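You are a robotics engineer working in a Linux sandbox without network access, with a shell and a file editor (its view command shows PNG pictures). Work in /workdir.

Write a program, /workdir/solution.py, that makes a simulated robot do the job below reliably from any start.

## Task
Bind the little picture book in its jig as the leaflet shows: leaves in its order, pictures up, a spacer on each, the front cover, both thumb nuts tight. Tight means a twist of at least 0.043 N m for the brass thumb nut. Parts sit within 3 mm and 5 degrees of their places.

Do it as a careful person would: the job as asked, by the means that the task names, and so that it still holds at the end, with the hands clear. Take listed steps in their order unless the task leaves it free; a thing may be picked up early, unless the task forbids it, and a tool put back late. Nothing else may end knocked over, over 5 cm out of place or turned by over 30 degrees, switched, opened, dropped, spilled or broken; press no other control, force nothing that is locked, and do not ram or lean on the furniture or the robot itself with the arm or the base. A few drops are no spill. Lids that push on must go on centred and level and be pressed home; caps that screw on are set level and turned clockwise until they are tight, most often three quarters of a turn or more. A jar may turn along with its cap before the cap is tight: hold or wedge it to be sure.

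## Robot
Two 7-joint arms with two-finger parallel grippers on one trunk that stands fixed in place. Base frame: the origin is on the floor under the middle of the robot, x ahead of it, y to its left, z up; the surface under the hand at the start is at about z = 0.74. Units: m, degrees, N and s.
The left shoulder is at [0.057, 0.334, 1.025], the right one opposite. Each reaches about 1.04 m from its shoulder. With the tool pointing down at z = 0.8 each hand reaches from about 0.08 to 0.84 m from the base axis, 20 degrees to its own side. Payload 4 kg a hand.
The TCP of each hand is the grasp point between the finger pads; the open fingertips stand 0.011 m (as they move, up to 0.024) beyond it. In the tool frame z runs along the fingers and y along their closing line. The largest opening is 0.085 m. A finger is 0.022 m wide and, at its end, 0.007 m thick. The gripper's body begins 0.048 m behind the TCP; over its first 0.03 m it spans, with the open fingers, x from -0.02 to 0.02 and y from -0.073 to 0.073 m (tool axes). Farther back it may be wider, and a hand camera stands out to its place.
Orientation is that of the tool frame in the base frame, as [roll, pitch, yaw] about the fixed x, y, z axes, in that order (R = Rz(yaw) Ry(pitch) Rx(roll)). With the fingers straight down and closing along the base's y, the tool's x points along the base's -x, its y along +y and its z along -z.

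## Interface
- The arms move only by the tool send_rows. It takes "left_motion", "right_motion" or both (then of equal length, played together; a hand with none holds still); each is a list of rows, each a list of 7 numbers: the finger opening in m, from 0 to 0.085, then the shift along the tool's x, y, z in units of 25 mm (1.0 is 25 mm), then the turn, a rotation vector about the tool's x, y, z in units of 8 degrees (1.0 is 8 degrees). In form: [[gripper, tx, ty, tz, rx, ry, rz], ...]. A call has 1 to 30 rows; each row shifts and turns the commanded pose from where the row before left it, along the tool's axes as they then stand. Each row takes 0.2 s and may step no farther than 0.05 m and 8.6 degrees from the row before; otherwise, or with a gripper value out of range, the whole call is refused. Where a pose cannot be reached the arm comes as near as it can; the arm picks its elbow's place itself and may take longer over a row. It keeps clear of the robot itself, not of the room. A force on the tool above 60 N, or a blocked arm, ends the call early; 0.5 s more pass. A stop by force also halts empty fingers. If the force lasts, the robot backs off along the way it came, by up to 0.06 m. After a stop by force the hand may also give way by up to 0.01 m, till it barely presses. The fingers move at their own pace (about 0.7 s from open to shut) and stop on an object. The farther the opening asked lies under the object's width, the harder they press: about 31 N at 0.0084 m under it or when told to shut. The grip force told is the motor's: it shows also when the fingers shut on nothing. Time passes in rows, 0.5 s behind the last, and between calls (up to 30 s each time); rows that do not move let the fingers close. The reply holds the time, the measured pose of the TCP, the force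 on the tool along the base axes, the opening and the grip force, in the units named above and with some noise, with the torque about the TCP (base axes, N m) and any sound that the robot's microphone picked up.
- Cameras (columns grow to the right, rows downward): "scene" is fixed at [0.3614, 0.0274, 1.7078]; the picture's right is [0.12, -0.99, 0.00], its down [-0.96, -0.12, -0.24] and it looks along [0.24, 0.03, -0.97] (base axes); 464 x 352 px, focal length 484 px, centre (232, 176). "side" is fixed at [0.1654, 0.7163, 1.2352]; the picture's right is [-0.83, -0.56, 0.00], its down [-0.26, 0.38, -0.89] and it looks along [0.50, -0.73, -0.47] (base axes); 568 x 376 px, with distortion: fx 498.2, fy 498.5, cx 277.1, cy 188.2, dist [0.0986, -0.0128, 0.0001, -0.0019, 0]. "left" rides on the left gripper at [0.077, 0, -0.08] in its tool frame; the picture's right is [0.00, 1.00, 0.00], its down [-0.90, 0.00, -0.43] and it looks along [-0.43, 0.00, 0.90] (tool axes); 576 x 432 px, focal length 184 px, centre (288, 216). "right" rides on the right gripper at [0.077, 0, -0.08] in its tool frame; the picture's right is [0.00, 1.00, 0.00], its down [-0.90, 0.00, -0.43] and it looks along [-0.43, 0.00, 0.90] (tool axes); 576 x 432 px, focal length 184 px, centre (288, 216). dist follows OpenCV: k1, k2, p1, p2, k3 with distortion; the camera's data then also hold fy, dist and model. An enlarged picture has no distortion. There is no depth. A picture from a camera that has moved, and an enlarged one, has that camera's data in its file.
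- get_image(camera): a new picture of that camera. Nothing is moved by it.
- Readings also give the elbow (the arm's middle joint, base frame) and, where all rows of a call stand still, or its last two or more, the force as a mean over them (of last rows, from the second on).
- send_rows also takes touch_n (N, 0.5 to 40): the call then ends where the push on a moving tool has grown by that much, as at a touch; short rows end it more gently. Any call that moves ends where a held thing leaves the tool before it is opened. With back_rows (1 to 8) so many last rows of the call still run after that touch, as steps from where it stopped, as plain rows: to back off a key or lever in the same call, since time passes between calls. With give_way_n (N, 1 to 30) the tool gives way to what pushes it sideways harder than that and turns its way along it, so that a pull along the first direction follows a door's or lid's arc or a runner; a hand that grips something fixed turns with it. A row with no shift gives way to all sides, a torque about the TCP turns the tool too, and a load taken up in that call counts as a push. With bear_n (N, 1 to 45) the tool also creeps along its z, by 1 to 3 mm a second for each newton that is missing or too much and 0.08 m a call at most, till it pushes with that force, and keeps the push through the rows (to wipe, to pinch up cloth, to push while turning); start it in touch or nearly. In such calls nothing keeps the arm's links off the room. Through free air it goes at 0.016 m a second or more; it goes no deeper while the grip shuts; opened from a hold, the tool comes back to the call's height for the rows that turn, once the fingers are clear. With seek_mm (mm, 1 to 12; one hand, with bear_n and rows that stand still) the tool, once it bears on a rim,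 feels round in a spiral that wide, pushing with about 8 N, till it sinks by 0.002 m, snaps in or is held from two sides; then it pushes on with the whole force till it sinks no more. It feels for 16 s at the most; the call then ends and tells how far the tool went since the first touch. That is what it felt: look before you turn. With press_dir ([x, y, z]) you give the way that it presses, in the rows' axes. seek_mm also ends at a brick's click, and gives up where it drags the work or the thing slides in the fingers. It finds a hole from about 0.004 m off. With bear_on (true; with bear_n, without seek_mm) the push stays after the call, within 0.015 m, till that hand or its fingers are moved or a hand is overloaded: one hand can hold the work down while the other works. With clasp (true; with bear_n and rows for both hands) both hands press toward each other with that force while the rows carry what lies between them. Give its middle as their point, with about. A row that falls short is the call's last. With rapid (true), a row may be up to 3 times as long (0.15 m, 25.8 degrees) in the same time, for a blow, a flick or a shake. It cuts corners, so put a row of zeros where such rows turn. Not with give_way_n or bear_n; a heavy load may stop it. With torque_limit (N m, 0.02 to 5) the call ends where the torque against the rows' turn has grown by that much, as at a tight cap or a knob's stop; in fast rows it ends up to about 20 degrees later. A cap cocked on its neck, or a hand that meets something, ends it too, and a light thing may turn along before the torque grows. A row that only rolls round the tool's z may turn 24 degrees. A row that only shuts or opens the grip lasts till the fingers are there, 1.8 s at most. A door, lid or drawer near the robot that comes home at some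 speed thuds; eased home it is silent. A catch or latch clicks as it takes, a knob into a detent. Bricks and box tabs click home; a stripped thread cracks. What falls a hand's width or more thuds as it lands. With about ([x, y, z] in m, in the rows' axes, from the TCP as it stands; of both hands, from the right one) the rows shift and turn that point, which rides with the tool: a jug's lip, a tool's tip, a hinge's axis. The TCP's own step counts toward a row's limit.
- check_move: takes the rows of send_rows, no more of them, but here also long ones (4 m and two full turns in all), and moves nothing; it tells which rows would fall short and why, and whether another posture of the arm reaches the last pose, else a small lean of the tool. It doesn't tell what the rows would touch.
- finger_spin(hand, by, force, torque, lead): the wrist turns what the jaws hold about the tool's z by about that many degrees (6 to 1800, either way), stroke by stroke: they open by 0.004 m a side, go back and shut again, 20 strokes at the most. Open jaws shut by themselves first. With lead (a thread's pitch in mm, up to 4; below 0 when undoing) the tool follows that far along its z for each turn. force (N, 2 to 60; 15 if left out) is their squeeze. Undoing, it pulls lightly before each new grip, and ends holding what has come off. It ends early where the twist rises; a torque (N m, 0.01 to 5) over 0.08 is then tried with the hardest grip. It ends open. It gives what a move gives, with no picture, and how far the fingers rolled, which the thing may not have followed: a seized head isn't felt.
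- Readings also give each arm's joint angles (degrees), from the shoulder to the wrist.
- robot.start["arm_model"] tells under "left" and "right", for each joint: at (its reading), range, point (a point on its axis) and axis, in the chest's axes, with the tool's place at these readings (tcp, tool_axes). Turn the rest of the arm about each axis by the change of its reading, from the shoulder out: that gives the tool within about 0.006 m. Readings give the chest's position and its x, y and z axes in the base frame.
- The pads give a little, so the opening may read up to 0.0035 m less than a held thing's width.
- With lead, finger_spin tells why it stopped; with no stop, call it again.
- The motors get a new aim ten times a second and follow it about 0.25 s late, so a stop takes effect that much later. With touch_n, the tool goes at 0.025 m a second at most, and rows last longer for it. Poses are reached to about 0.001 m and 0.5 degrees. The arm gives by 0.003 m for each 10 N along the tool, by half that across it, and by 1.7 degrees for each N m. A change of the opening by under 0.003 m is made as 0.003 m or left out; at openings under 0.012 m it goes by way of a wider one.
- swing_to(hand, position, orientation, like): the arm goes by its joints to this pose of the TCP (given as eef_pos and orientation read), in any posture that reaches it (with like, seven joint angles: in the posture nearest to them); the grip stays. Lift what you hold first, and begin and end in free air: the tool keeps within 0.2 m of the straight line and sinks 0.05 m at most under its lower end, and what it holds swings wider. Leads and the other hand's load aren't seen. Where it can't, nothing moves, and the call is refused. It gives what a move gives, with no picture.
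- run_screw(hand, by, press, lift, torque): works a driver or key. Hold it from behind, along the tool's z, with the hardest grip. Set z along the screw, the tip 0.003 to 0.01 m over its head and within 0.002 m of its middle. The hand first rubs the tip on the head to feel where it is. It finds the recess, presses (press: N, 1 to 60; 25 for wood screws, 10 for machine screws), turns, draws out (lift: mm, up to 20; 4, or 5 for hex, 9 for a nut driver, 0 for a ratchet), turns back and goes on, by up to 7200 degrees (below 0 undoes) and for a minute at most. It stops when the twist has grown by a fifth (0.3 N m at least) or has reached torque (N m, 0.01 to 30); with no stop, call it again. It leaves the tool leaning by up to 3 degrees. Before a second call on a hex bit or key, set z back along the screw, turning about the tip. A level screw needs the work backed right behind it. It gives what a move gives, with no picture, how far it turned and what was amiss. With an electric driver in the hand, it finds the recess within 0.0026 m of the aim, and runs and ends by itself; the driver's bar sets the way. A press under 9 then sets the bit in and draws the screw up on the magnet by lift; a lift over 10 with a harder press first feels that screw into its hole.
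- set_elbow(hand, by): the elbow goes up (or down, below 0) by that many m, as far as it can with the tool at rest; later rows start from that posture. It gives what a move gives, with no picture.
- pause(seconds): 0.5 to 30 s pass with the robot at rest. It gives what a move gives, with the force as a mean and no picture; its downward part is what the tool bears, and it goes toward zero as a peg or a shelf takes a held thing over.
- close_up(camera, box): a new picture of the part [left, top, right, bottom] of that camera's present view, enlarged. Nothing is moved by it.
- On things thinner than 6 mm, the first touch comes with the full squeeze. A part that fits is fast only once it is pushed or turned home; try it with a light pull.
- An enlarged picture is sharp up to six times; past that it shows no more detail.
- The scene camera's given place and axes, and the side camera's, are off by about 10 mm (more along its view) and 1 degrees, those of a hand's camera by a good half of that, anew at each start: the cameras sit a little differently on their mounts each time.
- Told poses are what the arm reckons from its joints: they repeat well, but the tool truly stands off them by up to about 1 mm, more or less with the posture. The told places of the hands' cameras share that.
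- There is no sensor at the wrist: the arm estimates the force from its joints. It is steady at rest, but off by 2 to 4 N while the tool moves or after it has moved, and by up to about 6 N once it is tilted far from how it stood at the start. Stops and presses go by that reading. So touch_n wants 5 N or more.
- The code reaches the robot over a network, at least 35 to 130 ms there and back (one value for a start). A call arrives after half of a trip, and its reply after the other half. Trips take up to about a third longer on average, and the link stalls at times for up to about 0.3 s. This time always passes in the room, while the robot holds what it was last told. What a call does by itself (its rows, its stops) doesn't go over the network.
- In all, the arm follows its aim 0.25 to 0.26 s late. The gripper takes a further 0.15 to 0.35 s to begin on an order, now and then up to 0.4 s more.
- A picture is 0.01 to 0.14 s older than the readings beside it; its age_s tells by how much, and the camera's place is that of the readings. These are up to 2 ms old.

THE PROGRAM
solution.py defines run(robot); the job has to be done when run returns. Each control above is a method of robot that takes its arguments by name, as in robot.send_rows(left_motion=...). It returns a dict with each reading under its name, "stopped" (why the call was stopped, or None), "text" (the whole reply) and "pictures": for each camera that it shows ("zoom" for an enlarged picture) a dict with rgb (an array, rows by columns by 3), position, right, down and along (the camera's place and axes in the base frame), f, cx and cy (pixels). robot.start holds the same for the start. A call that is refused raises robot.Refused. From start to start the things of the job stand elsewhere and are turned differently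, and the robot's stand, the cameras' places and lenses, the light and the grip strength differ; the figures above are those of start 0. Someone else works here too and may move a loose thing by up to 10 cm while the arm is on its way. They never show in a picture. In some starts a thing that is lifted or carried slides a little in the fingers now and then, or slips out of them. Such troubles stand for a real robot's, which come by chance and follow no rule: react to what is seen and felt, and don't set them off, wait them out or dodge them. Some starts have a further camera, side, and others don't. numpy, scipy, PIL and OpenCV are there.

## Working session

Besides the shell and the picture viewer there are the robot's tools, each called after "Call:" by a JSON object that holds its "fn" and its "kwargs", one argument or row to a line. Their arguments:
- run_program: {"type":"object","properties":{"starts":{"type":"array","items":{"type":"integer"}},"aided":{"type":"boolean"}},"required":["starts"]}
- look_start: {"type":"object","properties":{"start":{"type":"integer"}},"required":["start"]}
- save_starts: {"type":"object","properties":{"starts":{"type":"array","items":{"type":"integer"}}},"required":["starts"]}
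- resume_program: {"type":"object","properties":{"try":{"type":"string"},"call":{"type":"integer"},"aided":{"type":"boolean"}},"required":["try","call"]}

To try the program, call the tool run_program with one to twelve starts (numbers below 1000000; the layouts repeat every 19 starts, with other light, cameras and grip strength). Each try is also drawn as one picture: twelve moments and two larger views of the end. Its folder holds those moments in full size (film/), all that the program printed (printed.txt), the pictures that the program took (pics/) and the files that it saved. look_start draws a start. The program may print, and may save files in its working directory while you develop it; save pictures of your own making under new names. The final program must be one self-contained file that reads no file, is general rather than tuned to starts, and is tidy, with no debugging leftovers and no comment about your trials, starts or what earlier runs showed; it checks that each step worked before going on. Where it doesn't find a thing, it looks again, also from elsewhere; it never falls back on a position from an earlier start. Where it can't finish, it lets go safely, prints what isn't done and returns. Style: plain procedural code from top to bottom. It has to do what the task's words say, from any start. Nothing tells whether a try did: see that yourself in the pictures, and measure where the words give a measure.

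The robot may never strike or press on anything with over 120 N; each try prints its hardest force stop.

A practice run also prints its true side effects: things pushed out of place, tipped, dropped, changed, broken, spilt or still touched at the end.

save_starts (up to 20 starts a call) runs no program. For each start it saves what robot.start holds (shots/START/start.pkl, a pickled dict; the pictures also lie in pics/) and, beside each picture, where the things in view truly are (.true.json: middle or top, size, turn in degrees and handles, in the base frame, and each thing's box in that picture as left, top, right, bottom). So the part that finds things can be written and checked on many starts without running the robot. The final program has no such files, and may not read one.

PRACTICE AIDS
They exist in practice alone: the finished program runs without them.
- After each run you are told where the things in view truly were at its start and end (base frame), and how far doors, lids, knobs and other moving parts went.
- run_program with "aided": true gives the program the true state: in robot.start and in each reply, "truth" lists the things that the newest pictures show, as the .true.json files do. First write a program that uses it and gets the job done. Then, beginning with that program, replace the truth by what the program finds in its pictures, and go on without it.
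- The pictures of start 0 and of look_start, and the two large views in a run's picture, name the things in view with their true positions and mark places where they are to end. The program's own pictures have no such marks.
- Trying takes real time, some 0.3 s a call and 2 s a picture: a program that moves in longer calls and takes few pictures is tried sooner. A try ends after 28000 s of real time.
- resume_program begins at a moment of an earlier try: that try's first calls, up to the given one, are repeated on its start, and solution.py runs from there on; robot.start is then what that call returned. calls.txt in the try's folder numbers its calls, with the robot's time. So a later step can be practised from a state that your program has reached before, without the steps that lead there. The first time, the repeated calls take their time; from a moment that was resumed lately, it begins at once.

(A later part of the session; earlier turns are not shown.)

```bash
cd /workdir && cat src/p2.py
```

```text
# ---------------------------------------------------------------- pictures

def camera_pose(picture):
    u, _, v = np.linalg.svd(np.stack([picture["right"], picture["down"], picture["along"]], 1))
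    return pose(u @ v, picture["position"])


def pixels(lens, points):
    """Where points in the camera's frame fall in its picture."""
    depth = np.maximum(points[..., 2:], 0.001)
    return lens.centre + lens.f * points[..., :2] / depth


def sample(image, uv):
    flat = np.asarray(uv, np.float32).reshape(-1, uv.shape[-2], 2)
    values = cv2.remap(image, flat[..., 0], flat[..., 1], cv2.INTER_LINEAR, borderMode=cv2.BORDER_REPLICATE)
    return values.reshape(uv.shape[:-1] + (3,))


def tint(rgb):
    log = np.log(rgb + 6.0)
    return log - log.mean(-1, keepdims=True)


def tint_distance(rgb, wanted, spread=(0.85, 1.4)):
    """How unlike a colour is to the wanted tint, which shade makes deeper and glare paler."""
    seen, wanted = tint(rgb), np.asarray(wanted)
    strength = np.clip(seen @ wanted / (wanted @ wanted + 1e-9), *spread)
    return norm(seen - strength[..., None] * wanted, axis=-1)


def white_balance(rgb):
    colours = cv2.blur(rgb.astype(np.float32), (5, 5)).reshape(-1, 3)
    colours = colours[(colours.max(1) < 250) & (norm(tint(colours), axis=1) < 0.25)]
    white = np.median(colours[colours.mean(1) >= np.percentile(colours.mean(1), 85)], 0)
    return white.mean() / white


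def gripper_boxes(hand, T):
    """Boxes around the fingers, their links and the palm, as (pose, corner, corner) in mm."""
    half, tip = opening(hand) / MM / 2, fingertip(opening(hand))
    boxes = [(T, (-38, -45, -120), (32, 45, -47))]
    for s in (-1, 1):
        for x, y0, y1, z0, z1 in ((12.5, half - 1, half + 9, tip - 40, tip + 1),
                                  (10, half + 5, half + 22, tip - 48, tip - 12),
                                  (20, half + 2, half + 33, -50, tip - 36),
                                  (20, half / 2, half + 33, -60, tip - 52)):
            boxes.append((T, (-x, min(s * y0, s * y1), z0), (x, max(s * y0, s * y1), z1)))
    return boxes


def look(hand, points=None):
    """A picture from a hand's camera, enlarged around these points."""
    lens = S.lens[hand]
    centre, half = lens.size / 2, lens.size / 2
    if points is not None:
        uv = pixels(lens, apply(inv(tool(hand) @ S.mount[hand] @ S.correction[hand]), points))
        low, high = np.clip(uv.min(0), 0, lens.size), np.clip(uv.max(0), 0, lens.size)
        half = lens.size / 2 * np.clip(((high - low) / lens.size).max(), 1 / 6, 1)
        centre = np.clip((low + high) / 2, half, lens.size - half)
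    box = [int(round(v)) for v in (*(centre - half), *(centre + half))]
    picture = S.robot.close_up(camera=hand, box=box)["pictures"]["zoom"]
    told = camera_pose(picture)
    hand_pose = told @ inv(S.mount[hand])
    image = cv2.GaussianBlur((picture["rgb"] * lens.gain).astype(np.float32), (0, 0), 0.7)
    blockers = gripper_boxes(hand, hand_pose)
    if S.leaflet is not None:
        blockers.append((S.leaflet, (-220, -5, -8), (220, 345, -1)))
    return SimpleNamespace(image=image, f=picture["f"], centre=np.array([picture["cx"], picture["cy"]]) - 0.5,
                           told=told, camera=told @ S.correction[hand], tool=hand_pose, blockers=blockers)


def visible(view, points):
    """Which points lie inside the picture with no blocker in front of them."""
    local = apply(inv(view.camera), points)
    uv = pixels(view, local)
    seen = (local[:, 2] > 0.02) & (uv > 3).all(1) & (uv < np.array(view.image.shape[1::-1]) - 4).all(1)
    for T, low, high in view.blockers:
        eye = apply(inv(T), view.camera[:3, 3]) / MM
        ray = apply(inv(T), points) / MM - eye + 1e-9
        a, b = (low - eye) / ray, (high - eye) / ray
        seen &= np.minimum(a, b).max(1) > np.minimum(np.maximum(a, b).min(1), 1)
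    return seen


def rectify(view, points):
    """The picture's colours at a grid of points, and where they can be seen."""
    seen = visible(view, points[::3, ::3].reshape(-1, 3)).reshape(points[::3, ::3].shape[:2])
    seen = seen.repeat(3, 0).repeat(3, 1)[:points.shape[0], :points.shape[1]]
    return sample(view.image, pixels(view, apply(inv(view.camera), points))), seen


# ---------------------------------------------------------------- outlines of the parts
# An outline is an array of rows: point, direction along the edge, direction out of the material.

def edge(a, b, out):
    a, b = np.array(a, float), np.array(b, float)
    length = norm(b - a)
    s = np.linspace(1 / length, 1 - 1 / length, max(2, int(length / 2)))[:, None]
    return np.hstack([a + s * (b - a), np.tile([*(b - a) / length, *out], (len(s), 1))])


def block_edges(x0, x1, y, low, high, eye):
    """Silhouette of a block's near end, far end and sides: the lower edge where a wall faces the eye."""
    walls = (((x1, -y), (x1, y), (1, 0)), ((x0, -y), (x0, y), (-1, 0)),
             ((x0, y), (x1, y), (0, 1)), ((x0, -y), (x1, -y), (0, -1)))
    edges = []
    for a, b, out in walls:
        z = low if np.dot(eye[:2] - a, out) > 0 else high
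        edges.append(edge((*a, z), (*b, z), (*out, 0)))
    return edges


def print_edges(x0, x1, y, z, eye):
    return [e * [1, 1, 1, 1, 1, 1, -1, -1, 1] for e in block_edges(x0, x1, y, z, z, eye)]


def hole_edges(thickness, eye):
    """The rims of what shows through the two holes."""
    radial, edges = circle(28), []
    for y in (-HOLE_Y, HOLE_Y):
        rim = (0, y, 0) + HOLE_R * radial
        rim[:, 2] = np.where(((eye - rim) * radial).sum(1) < 0, 0, thickness)
        other = rim + (eye - rim) * ((thickness - 2 * rim[:, 2]) / (eye[2] - rim[:, 2]))[:, None]
        through = norm(other[:, :2] - (0, y), axis=1) < HOLE_R
        edges.append(np.hstack([rim, np.cross((0, 0, 1), radial), -radial])[through])
    return edges


def turned_edges(rings, eye):
    """Silhouette of a turned shape, given as rings of (radius, height)."""
    points = np.vstack([r * circle(36) + (0, 0, z) for r, z in rings])
    centre = points.mean(0)
    sight, *across = np.linalg.svd((centre - eye)[None])[2]
    flat = (points - eye) @ np.transpose(across) / ((points - eye) @ sight)[:, None]
    hull = points[cv2.convexHull(np.float32(flat * 1000), returnPoints=False).ravel()]
    rows = []
    for a, b in zip(hull, np.roll(hull, -1, 0)):
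        out = np.cross(b - a, a - eye)
        out *= np.sign(out @ (a - centre)) / norm(out)
        count = max(1, int(norm(b - a) / 0.55))
        rows += [(*(a + (k + 0.5) / count * (b - a)), *(b - a) / norm(b - a), *out) for k in range(count)]
    return np.array(rows)


def outline_of(kind, eye):
    """A thing's outline as seen from the eye, and points that show its own colour."""
    if kind in RINGS:
        return turned_edges(RINGS[kind], eye), grid((-4, 0, 4), (-4, 0, 4), (2, 6))
    if kind == "jig":
        border = [grid(range(-115, 25, 6), (-41, 41), [JIG_TOP]), grid((-119, 25), range(-36, 37, 6), [JIG_TOP])]
        return np.vstack(block_edges(*JIG, JIG_FOOT, JIG_TOP, eye)), np.vstack(border)
    if kind == "spacer":
        edges = block_edges(-SPACER_HALF, SPACER_HALF, HALF, 0, SPACER, eye) + hole_edges(SPACER, eye)
        return np.vstack(edges), grid((-4, 0, 4), range(-12, 13, 4), [SPACER])
    if kind == "back":
        edges = [side[9:-9] for side in block_edges(FAR, NEAR, HALF, 0, COVER, eye)]    # between the corner fences
    elif kind == "cover":
        edges = block_edges(FAR, NEAR, HALF, 0, COVER, eye) + hole_edges(COVER, eye) + print_edges(*LABEL, COVER, eye)
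    else:
        stub = block_edges(STEP + 3, NEAR, HALF, 0, STUB, eye)
        edges = (block_edges(FAR, STEP, HALF, 0, LEAF, eye)[1:] + stub[:1] + stub[2:]
                 + hole_edges(STUB, eye) + print_edges(*PICTURE, LEAF, eye))
    return np.vstack(edges), grid((-16, -8, -4, 0, 4), range(-12, 13, 4), [STUB])


# ---------------------------------------------------------------- fitting outlines to a picture

def find_edges(view, T, kind, reach, loose=False):
    """Look across each visible outline point for where the thing's colour ends; a loose nut may lie on wood.

    Gives rows of: point, picture normal, the edge's place along it, found or not, pixels a metre.
    """
    local = inv(view.camera) @ T
    outline, inside = outline_of(kind, inv(local)[:3, 3] / MM)
    outline = outline[visible(view, apply(T, outline[:, :3] * MM))]
    inside = inside[visible(view, apply(T, inside * MM))]
    if len(outline) < 3 or len(inside) < 3:
        return np.zeros((0, 8))
    points = outline[:, :3] * MM
    uv = pixels(view, apply(local, points))
    along = pixels(view, apply(local, points + 0.2 * MM * outline[:, 3:6])) - uv
    along /= norm(along, axis=1, keepdims=True) + 1e-9
    outward = pixels(view, apply(local, points + 0.2 * MM * outline[:, 6:])) - uv
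    normal = along[:, ::-1] * (1, -1)
    normal *= np.sign((normal * outward).sum(1, keepdims=True))
    scale = view.f / np.median(apply(local, points)[:, 2])
    width = max(2.5, reach * scale)
    steps = np.arange(-int(width) - 4, int(width) + 5.0)
    profile = np.mean([sample(view.image, (uv + k * along)[:, None] + steps[:, None] * normal[:, None])
                       for k in (-1, 0, 1)], 0)
    own = np.median(sample(view.image, pixels(view, apply(local, inside * MM))), 0)
    brass = kind in RINGS
    unlike = tint_distance(profile, TINT["nut"], (0.6, 2.2)) if brass else tint_distance(profile, tint(own))
    if kind == "spacer":
        unlike += 0.6 * np.maximum(0, np.log((profile.mean(-1) + 6) / (own.mean() + 6)) - 0.2)
    apart = np.minimum(unlike + 2 * (brass and loose) * np.maximum(0, tint(profile) @ (0.38, -1, 0)), 0.45)
    rise = (apart[:, 4:] + apart[:, 3:-1] - apart[:, 1:-3] - apart[:, :-4]) / 2
    best = 1 + (rise * np.exp(-0.5 * (steps[2:-2] / width) ** 2))[:, 1:-1].argmax(1)
    each = np.arange(len(best))
    window = profile[each[:, None], best[:, None] + np.arange(-1, 6)]
    change = window[:, -1] - window[:, 0]
    if kind != "spacer":
        change -= 0.9 * np.outer(change @ own, own) / (own @ own + 1e-9)
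    weight = np.maximum(0, (np.diff(window, axis=1) * change[:, None]).sum(2)) ** 2 + 1e-9
    place = (normal * uv).sum(1) + steps[best + 2] + weight @ np.arange(-2.5, 3) / weight.sum(1)
    right_colour = unlike[each, best] < 0.2 if brass else tint_distance(own, TINT[kind], (0.5, 3)) < 0.16
    found = (rise[each, best] > 0.06) & right_colour
    return np.column_stack([points, normal, place, found, np.full(len(best), scale)])


def misfit(view, T, edges):
    """Distance in metres from each model point to the edge found for it."""
    uv = pixels(view, apply(inv(view.camera) @ T, edges[:, :3]))
    return ((uv * edges[:, 3:5]).sum(1) - edges[:, 5]) / edges[:, 7]


def fit(kind, guess, slack, views, widest=6, least=0.35, loose=False):
    """Fit a thing's pose to pictures.

    slack is how far off the guess may be (three values in mm, three in degrees), widest is the
    first band searched for edges, and least is the share of the outline that has to show.
    """
    def errors(v, edges):
        return np.concatenate([misfit(view, guess @ nudge(v), e) for view, e in zip(views, edges)])

    slack, v = np.array(slack) * np.repeat([MM, np.pi / 180], 3), np.zeros(6)
    for reach in np.array(BANDS[BANDS.index(widest):]) * MM:
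        edges = [find_edges(view, guess @ nudge(v), kind, reach, loose) for view in views]
        used = [e[e[:, 6] > 0] for e in edges]
        if sum(len(e) for e in used) < 15:
            return SimpleNamespace(pose=guess, quality=0.0, edges=np.vstack(used))
        for _ in range(4):
            error = errors(v, used)
            slope = np.stack([errors(v + d, used) - error for d in 1e-5 * np.eye(6)], 1) / 1e-5
            weight = 1 / (1 + (error / max(0.35 * reach, 0.4 * MM)) ** 2) ** 2 / (1.4 * reach) ** 2
            v -= np.linalg.solve(slope.T @ (slope * weight[:, None]) + np.diag(slack ** -2),
                                 slope.T @ (weight * error) + v / slack ** 2)
    T, error, edges = guess @ nudge(v), errors(v, edges), np.vstack(edges)
    matched = (edges[:, 6] > 0) & (abs(error) < np.maximum(0.4 * MM, 1 / edges[:, 7]))
    whole = len(outline_of(kind, (inv(T) @ views[0].camera)[:3, 3] / MM)[0])
    return SimpleNamespace(pose=T, quality=matched.sum() / max(len(edges), least * whole), edges=edges[matched])


def fit_loose(kind, guess, slacks, views, widest):
    """Fit a thing that may lie anyhow; a later slack, or a nut on its side, has to do clearly better."""
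    starts = [(turned_nut(guess) if kind == "nut" else guess, slack) for slack in slacks]
    if kind == "nut":
        starts += [(turned_nut(guess, rot("yz", (90, yaw))), (10, 10, 10, 20, 0.1, 0.1)) for yaw in range(0, 180, 30)]
    results = [fit(kind, *starts[0], views, widest, loose=True)]
    if results[0].quality < 0.9:
        results += [fit(kind, *start, views, widest, loose=True) for start in starts[1:]]
    return max(results, key=lambda result: result.quality + 0.1 * (result is results[0]))


# ---------------------------------------------------------------- finding things

def template(kind, yaw, cell):
    """Weights that favour a thing's colour where it should be and punish it around."""
    low, high = bounds(kind)
    centre = (low + high) / 2
    radius = int((norm(high[:2] - centre[:2]) + 9) / cell)
    u, v = np.meshgrid(*[np.arange(-radius, radius + 1) * cell] * 2, indexing="ij")
    x, y, _ = np.moveaxis(np.stack([u, v, 0 * u], -1) @ rot("z", yaw) + centre, -1, 0)

    def beyond(x0, x1, half):
        return np.maximum(np.maximum(x0 - x, x - x1), abs(y) - half)

    out = np.hypot(x, y) - NUT_R if kind == "nut" else beyond(low[0], high[0], high[1])
    own, other = out < -0.5, (out > 2.5) & (out < 8)
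    if kind == "jig":
        own &= beyond(FAR, NEAR, HALF) > 3
    elif kind == "cover":
        own &= beyond(*LABEL) > 1
        other |= beyond(*LABEL) < -1
    elif kind in LEAVES:
        own &= beyond(*PICTURE) > 0
    return np.float32(own / own.sum() - other / other.sum())


def candidates(view, kind, count, height, cell=1.5):
    """Rough poses of the likeliest things of a kind in a picture, from a top-down map of its colour."""
    xs, ys = np.arange(0.3, 0.95, cell * MM), np.arange(-0.6, 0.6, cell * MM)
    colours, seen = rectify(view, np.stack(np.meshgrid(xs, ys, [height], indexing="ij"), -1)[:, :, 0])
    if kind == "spacer":
        shade = colours.mean(-1) / np.percentile(view.image.mean(-1), 92)
        match = np.exp(-(norm(tint(colours), axis=-1) / 0.16) ** 2) * np.clip((0.55 - shade) / 0.15, 0, 1)
    else:
        spread, tolerance = ((0.45, 2), 0.13) if kind == "nut" else ((0.8, 1.7), 0.08)
        match = np.exp(-(tint_distance(colours, TINT[kind], spread) / tolerance) ** 2)
    if kind == "nut":       # brass is greener than wood
        match *= tint(colours) @ (-0.3, 1, 0) > 0
    match = np.float32(np.where(seen, match, 0.3))
    yaws = [0] if kind == "nut" else range(0, 360 if kind in LEAVES + ("cover",) else 180, 6)
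    score, turn = np.full(match.shape, -1.0), np.zeros(match.shape)
    for yaw in yaws:
        value = cv2.filter2D(match, -1, template(kind, yaw, cell))
        turn[value > score] = yaw
        score = np.maximum(score, value)
    rough = []
    for _ in range(count):
        i, j = np.unravel_index(score.argmax(), score.shape)
        if score[i, j] < 0.3:
            break
        cv2.circle(score, (int(j), int(i)), int(min(bounds(kind)[1, :2]) * 1.8 / cell), -1.0, -1)
        centre = bounds(kind).mean(0) * MM
        top = JIG_TOP if kind == "jig" else bounds(kind)[1, 2]
        for flip in (0, 180) if kind in LEAVES + ("cover",) else (0,):
            rough.append(pose(rot("z", turn[i, j] + flip), (xs[i], ys[j], height)) @ shift(-centre[0], 0, -top * MM))
    return rough


def spot(hand, kind, count=1, lift=0.0, least=0.62):
    """The things of a kind that this hand's camera makes out from where it is, best first."""
    height = {"jig": TABLE + 0.018, "nut": TABLE + 0.009}.get(kind, REST + 0.002) + lift
    slacks = {"jig": [(20, 20, 15, 1, 1, 10)], "nut": [(20, 20, 2, 0.1, 0.1, 0.1), (40, 40, 40, 0.1, 0.1, 0.1)]}
    slacks = slacks.get(kind, [(20, 20, 15, 1, 1, 10), (30, 30, 30, 20, 20, 10)])
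    found = []
    for guess in candidates(look(hand), kind, count + 3, height):
        places = [middle(kind, result.pose) for result in found]
        if len(places) >= count and all(norm(middle(kind, guess) - place) > 0.02 for place in places):
            break
        view = look(hand, corners(kind, guess, 16))
        result = fit_loose(kind, guess, slacks, [view], widest=12 if kind == "jig" else 6)
        if result.quality > least and -0.015 < middle(kind, result.pose)[2] - TABLE < 0.075:
            found.append(result)
    distinct = []
    for result in sorted(found, key=lambda result: -result.quality):
        if all(norm(middle(kind, result.pose) - middle(kind, T)) > 0.01 for T in distinct):
            distinct.append(result.pose)
    return distinct


def vantage(point, aside=0.0, height=0.11):
    """The nearer hand, and a pose from which its camera looks down on a point."""
    hand = min(HANDS, key=lambda hand: norm(point - S.shoulder[hand]))
    bearing = np.degrees(np.arctan2(*(point - S.shoulder[hand])[1::-1]))
    for back, lean in product((0.06, 0.1, 0.15, 0.2, 0.3), range(0, 33, 8)):
        T = pose(downward(bearing, lean), point + rot("z", bearing) @ (-back, aside, height))
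        if possible(hand, T):
            return hand, T
    raise Setback("no camera can be brought there")


def visit(hand, T):
    """Bring an open, empty hand to a pose and let it settle for a picture."""
    use(hand)
    S.jaw[hand] = 0.085
    far = norm((T - S.aim[hand])[:3, 3]) > 0.2
    travel(hand, T, TABLE + 0.17 if far else CLEAR)
    follow(hand, [S.aim[hand]])
    return hand


def sightings(kind, near=None, count=1, lifts=(0.0,), least=0.62):
    """Things of a kind as they show around a place, then from one lookout after another."""
    lookouts = [] if near is None else [vantage(np.r_[near[:2], TABLE], aside, 0.16) for aside in (0, 0.08, -0.08)]
    for hand, heading, x, y in (("right", 180, 0.58, -0.05), ("left", 0, 0.58, 0.15), ("right", 180, 0.64, -0.25),
                                ("right", 150, 0.50, -0.15), ("left", -30, 0.50, 0.30), ("left", 0, 0.62, 0.05)):
        lookouts.append((hand, pose(downward(heading), (x, y, TABLE + 0.24))))
    for (hand, lookout), lift in product(lookouts, lifts):
        found = spot(visit(hand, lookout), kind, count, lift, least)
        yield from found if near is None else sorted(found, key=lambda T: norm(middle(kind, T) - near))


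def search(kind, near=None):
    for T in sightings(kind, near):
        return T
    raise Setback(f"the {NAMES[kind]} is nowhere to be seen")


def examine(kind, T):
    """The pose of a part that may lie anyhow, from three close views; None if they do not bear it out."""
    point, views = middle(kind, T), []
    slack, least = ((15, 15, 15, 0.1, 0.1, 0.1), 0.5) if kind == "nut" else ((15, 15, 15, 12, 12, 8), 0.4)
    for aside in (0, 0.06, -0.06):
        views.append(look(visit(*vantage(point, aside)), corners(kind, T, 20)))
        views[-1].blockers += posts()
        result = fit_loose(kind, T, [slack], views, widest=9)
        T = result.pose if result.quality > 0.4 else T
    if result.quality < least:
        return None
    T = shift(z=max(0.0, TABLE - corners(kind, T)[:, 2].min())) @ T
    return open_end(T) if kind == "nut" else T


def open_end(T):
    """Of the two poses that fit a nut's outline, the one whose open end shows the sharp edge of the bore."""
    ends, scores = [T, turned_nut(T, T[:3, :3] @ rot("x", 180))], []
    rings = np.arange(0.5, 5)[:, None, None] * circle(24) * MM
    for end in ends:
        view = look(visit(*vantage(middle("nut", T) - end[:3, 2] * (0.08, 0.08, 0))), corners("nut", T, 10))
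        local = inv(view.camera) @ end
        brightness = np.log(6 + sample(view.image, pixels(view, apply(local, rings))).mean(-1))
        facing = max(0.0, local[:3, 2] @ local[:3, 3] / norm(local[:3, 3]) - 0.15)
        scores.append(facing * (np.diff(brightness, 2, axis=0).std() - 0.18))
    return ends[np.argmax(scores)]


def fastened():
    """The poses of the nuts that are screwed on."""
    return [S.jig @ shift(0, y * MM, (STACK + COVER) * MM) for y in S.nuts]


def posts():
    """Boxes around the posts and the nuts on them."""
    return ([(S.jig, (-3, y - 3, 0), (3, y + 3, POST_TOP)) for y in (-HOLE_Y, HOLE_Y)]
            + [(T, *bounds("nut")) for T in fastened()])


def post_tip(y):
    return pose(p=apply(S.jig, (0, y * MM, POST_TOP * MM)))


def find_tip(hand, tip):
    """The exact place of a post's tip, which shows as a plain disc; the book has some play in the jig."""
    view = look(hand, corners("nut", tip, 10))
    ring, places = circle(24), grid(*[np.arange(-2.5, 2.51, 0.1)] * 2, [0])
    core, inside, outside = (
        np.log(6 + sample(view.image, pixels(view, apply(inv(view.camera) @ tip, (places[:, None] + r * ring) * MM))))
        for r in (0.5, 1.15, 1.7))
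    rim, spots = (np.minimum(norm(colours - core.mean(1, keepdims=True), axis=2) / 0.3, 1).mean(1)
                  for colours in (outside, inside))
    return tip @ shift(*places[np.argmax(rim - spots)] * MM) if np.max(rim - spots) > 0.4 else tip


def measure_jig(hand, *blockers):
    """Bring the jig's pose up to date from a picture; tells whether enough of it showed."""
    view = look(hand, corners("jig", S.jig, 8))
    view.blockers += [(S.jig, (FAR - 2, -HALF - 2, -1), (NEAR + 2, HALF + 2, S.height + 1)), *blockers]
    result = fit("jig", S.jig, (6, 6, 0.6 if blockers else 4, 0.2, 0.2, 3), [view], least=0.3)
    if result.quality > 0.55:
        S.jig = level(result.pose)
    return result.quality > 0.55


def find_jig():
    """Measure the jig afresh, searching for it if it has been moved; tells whether the close view bore it out."""
    if measure_jig(visit(*vantage(middle("jig", S.jig)))):
        return True
    T = level(search("jig", middle("jig", S.jig)))
    S.jig = T if T[:3, 0] @ S.jig[:3, 0] > 0 else end_for_end("jig", T)
    return measure_jig(visit(*vantage(middle("jig", S.jig))))


def orient_jig():
    """Tell the jig's ends apart: the posts break the plain colour of the back cover."""
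    if not find_jig():
        raise Setback("the jig cannot be made out from close by")
    view = look(vantage(middle("jig", S.jig))[0], corners("jig", S.jig, 8))
    feet = np.array([grid(range(-4, 5), y + np.arange(-4, 5), [0]) for y in (-HOLE_Y, HOLE_Y)]) * MM
    ends = [S.jig, end_for_end("jig", S.jig)]
    marks = [np.log(6 + sample(view.image, pixels(view, apply(inv(view.camera) @ T, feet)))).std(1).mean()
             for T in ends]
    if max(marks) < 3 * min(marks):
        raise Setback("the posts cannot be made out")
    S.jig = ends[np.argmax(marks)]


def calibrate(hand, kind, T):
    """Find how a hand's camera really sits, from views of one part as the hand turns over it."""
    def errors(v):
        for view, _ in shots:
            view.camera = view.told @ nudge(v[:6])
        seen = [misfit(view, T @ nudge(v[6:]), edges) / MM for view, edges in shots]
        return np.concatenate(seen + [v[:6] / np.repeat([0.006, 0.01], 3)])

    use(hand)
    centre = middle(kind, T)
    toward = (S.shoulder[hand] - centre) * (1, 1, 0)
    over = centre + toward * max(0.03, norm(toward) - 0.62) / norm(toward)
    shots, v, scatter = [], np.zeros(12), np.inf
    for turn, lean, height in ((0, 0, 0.17), (0, 22, 0.11), (55, -18, 0.12), (115, 0, 0.11), (0, 0, 0.09),
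                               (-55, -18, 0.12), (-115, 0, 0.11)):
        goal = pose(downward(MID_HEADING[hand] + turn, lean), over + (0, 0, height))
        if not possible(hand, goal):
            continue
        travel(hand, goal)
        follow(hand, [S.aim[hand]])
        view = look(hand, corners(kind, T @ nudge(v[6:]), 18))
        result = fit(kind, T @ nudge(v[6:]), (15, 15, 10, 2, 2, 5), [view], widest=12)
        if result.quality > 0.7:
            shots.append((view, result.edges))
            solution = least_squares(errors, v, x_scale=0.001)
            v, scatter = solution.x, np.std(solution.fun)
            S.correction[hand] = nudge(v[:6])
    if len(shots) < 5 or scatter > 0.7:
        S.correction[hand] = np.eye(4)
        raise Setback(f"the {hand} camera's views of the {NAMES[kind]} disagree")


def leaflet_behind(jig):
    """The face of the leaflet that leans behind the jig: x across it, y up it, z out of it."""
    foot = middle("jig", jig)
    return pose(rot("y", 38) @ np.array([[0, 0, -1], [-1, 0, 0], [0, 1, 0]]), (foot[0] + 0.07, foot[1], TABLE))


def read_leaflet():
    """The order of the leaves: each is drawn in full colour only in the step that adds it."""
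    us, vs = np.arange(-0.36, 0.3, MM), np.arange(0.10, 0.36, MM)
    face = apply(S.leaflet, np.stack(np.meshgrid(us, vs, [0], indexing="ij"), -1)[:, :, 0])
    for hand, aside, back in (("left", 0.03, 0.13), ("right", -0.03, 0.13), ("left", 0.08, 0.18)):
        use(hand)
        travel(hand, pose(downward(0, 38), S.leaflet[:3, 3] + (-back, aside, 0.33)), TABLE + 0.17)
        colours, seen = rectify(look(hand, face[::50, ::37].reshape(-1, 3)), face)
        places = {}
        for colour in LEAVES:
            match = np.exp(-(tint_distance(colours, TINT[colour], (0.9, 3)) / 0.1) ** 2) * seen
            mass = cv2.GaussianBlur(np.float32(match), (0, 0), 14)
            i, j = np.unravel_index(mass.argmax(), mass.shape)
            peak = mass[i, j]
            cv2.circle(mass, (int(j), int(i)), 50, 0.0, -1)
            if peak > 0.05 and peak > 1.4 * mass.max():
                places[colour] = (i, j)
        if len(places) == len(LEAVES):
            S.leaflet = S.leaflet @ shift(np.mean([us[i] for i, _ in places.values()]) + 0.041)
            top = max(j for _, j in places.values())
            return sorted(places, key=lambda colour: (round((top - places[colour][1]) / 95), places[colour][0]))
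    raise Setback("the leaflet cannot be read")


def set_up(robot):
    S.robot, S.reading, S.leaflet, S.held = robot, robot.start, None, None
    S.top, S.height, S.nuts, S.misses = ("back", -COVER), 0.0, [], 0
    S.aim, S.jaw, S.lens, S.mount, S.correction, S.shoulder = {}, {}, {}, {}, {}, {}
    chest = pose(np.transpose(robot.start["chest axes"]), robot.start["chest position"])
    for hand in HANDS:
        picture = robot.start["pictures"][hand]
        arm = robot.start["arm_model"][hand]
        S.aim[hand], S.jaw[hand] = tool(hand), 0.085
        S.lens[hand] = SimpleNamespace(f=picture["f"], centre=np.array([picture["cx"], picture["cy"]]),
                                       size=np.array(picture["rgb"].shape[1::-1]), gain=white_balance(picture["rgb"]))
        S.mount[hand], S.correction[hand] = inv(tool(hand)) @ camera_pose(picture), np.eye(4)
        S.shoulder[hand] = apply(chest, arm["point"][1])
        S.hand_length = norm(np.subtract(arm["tcp"], arm["point"][5]))
```

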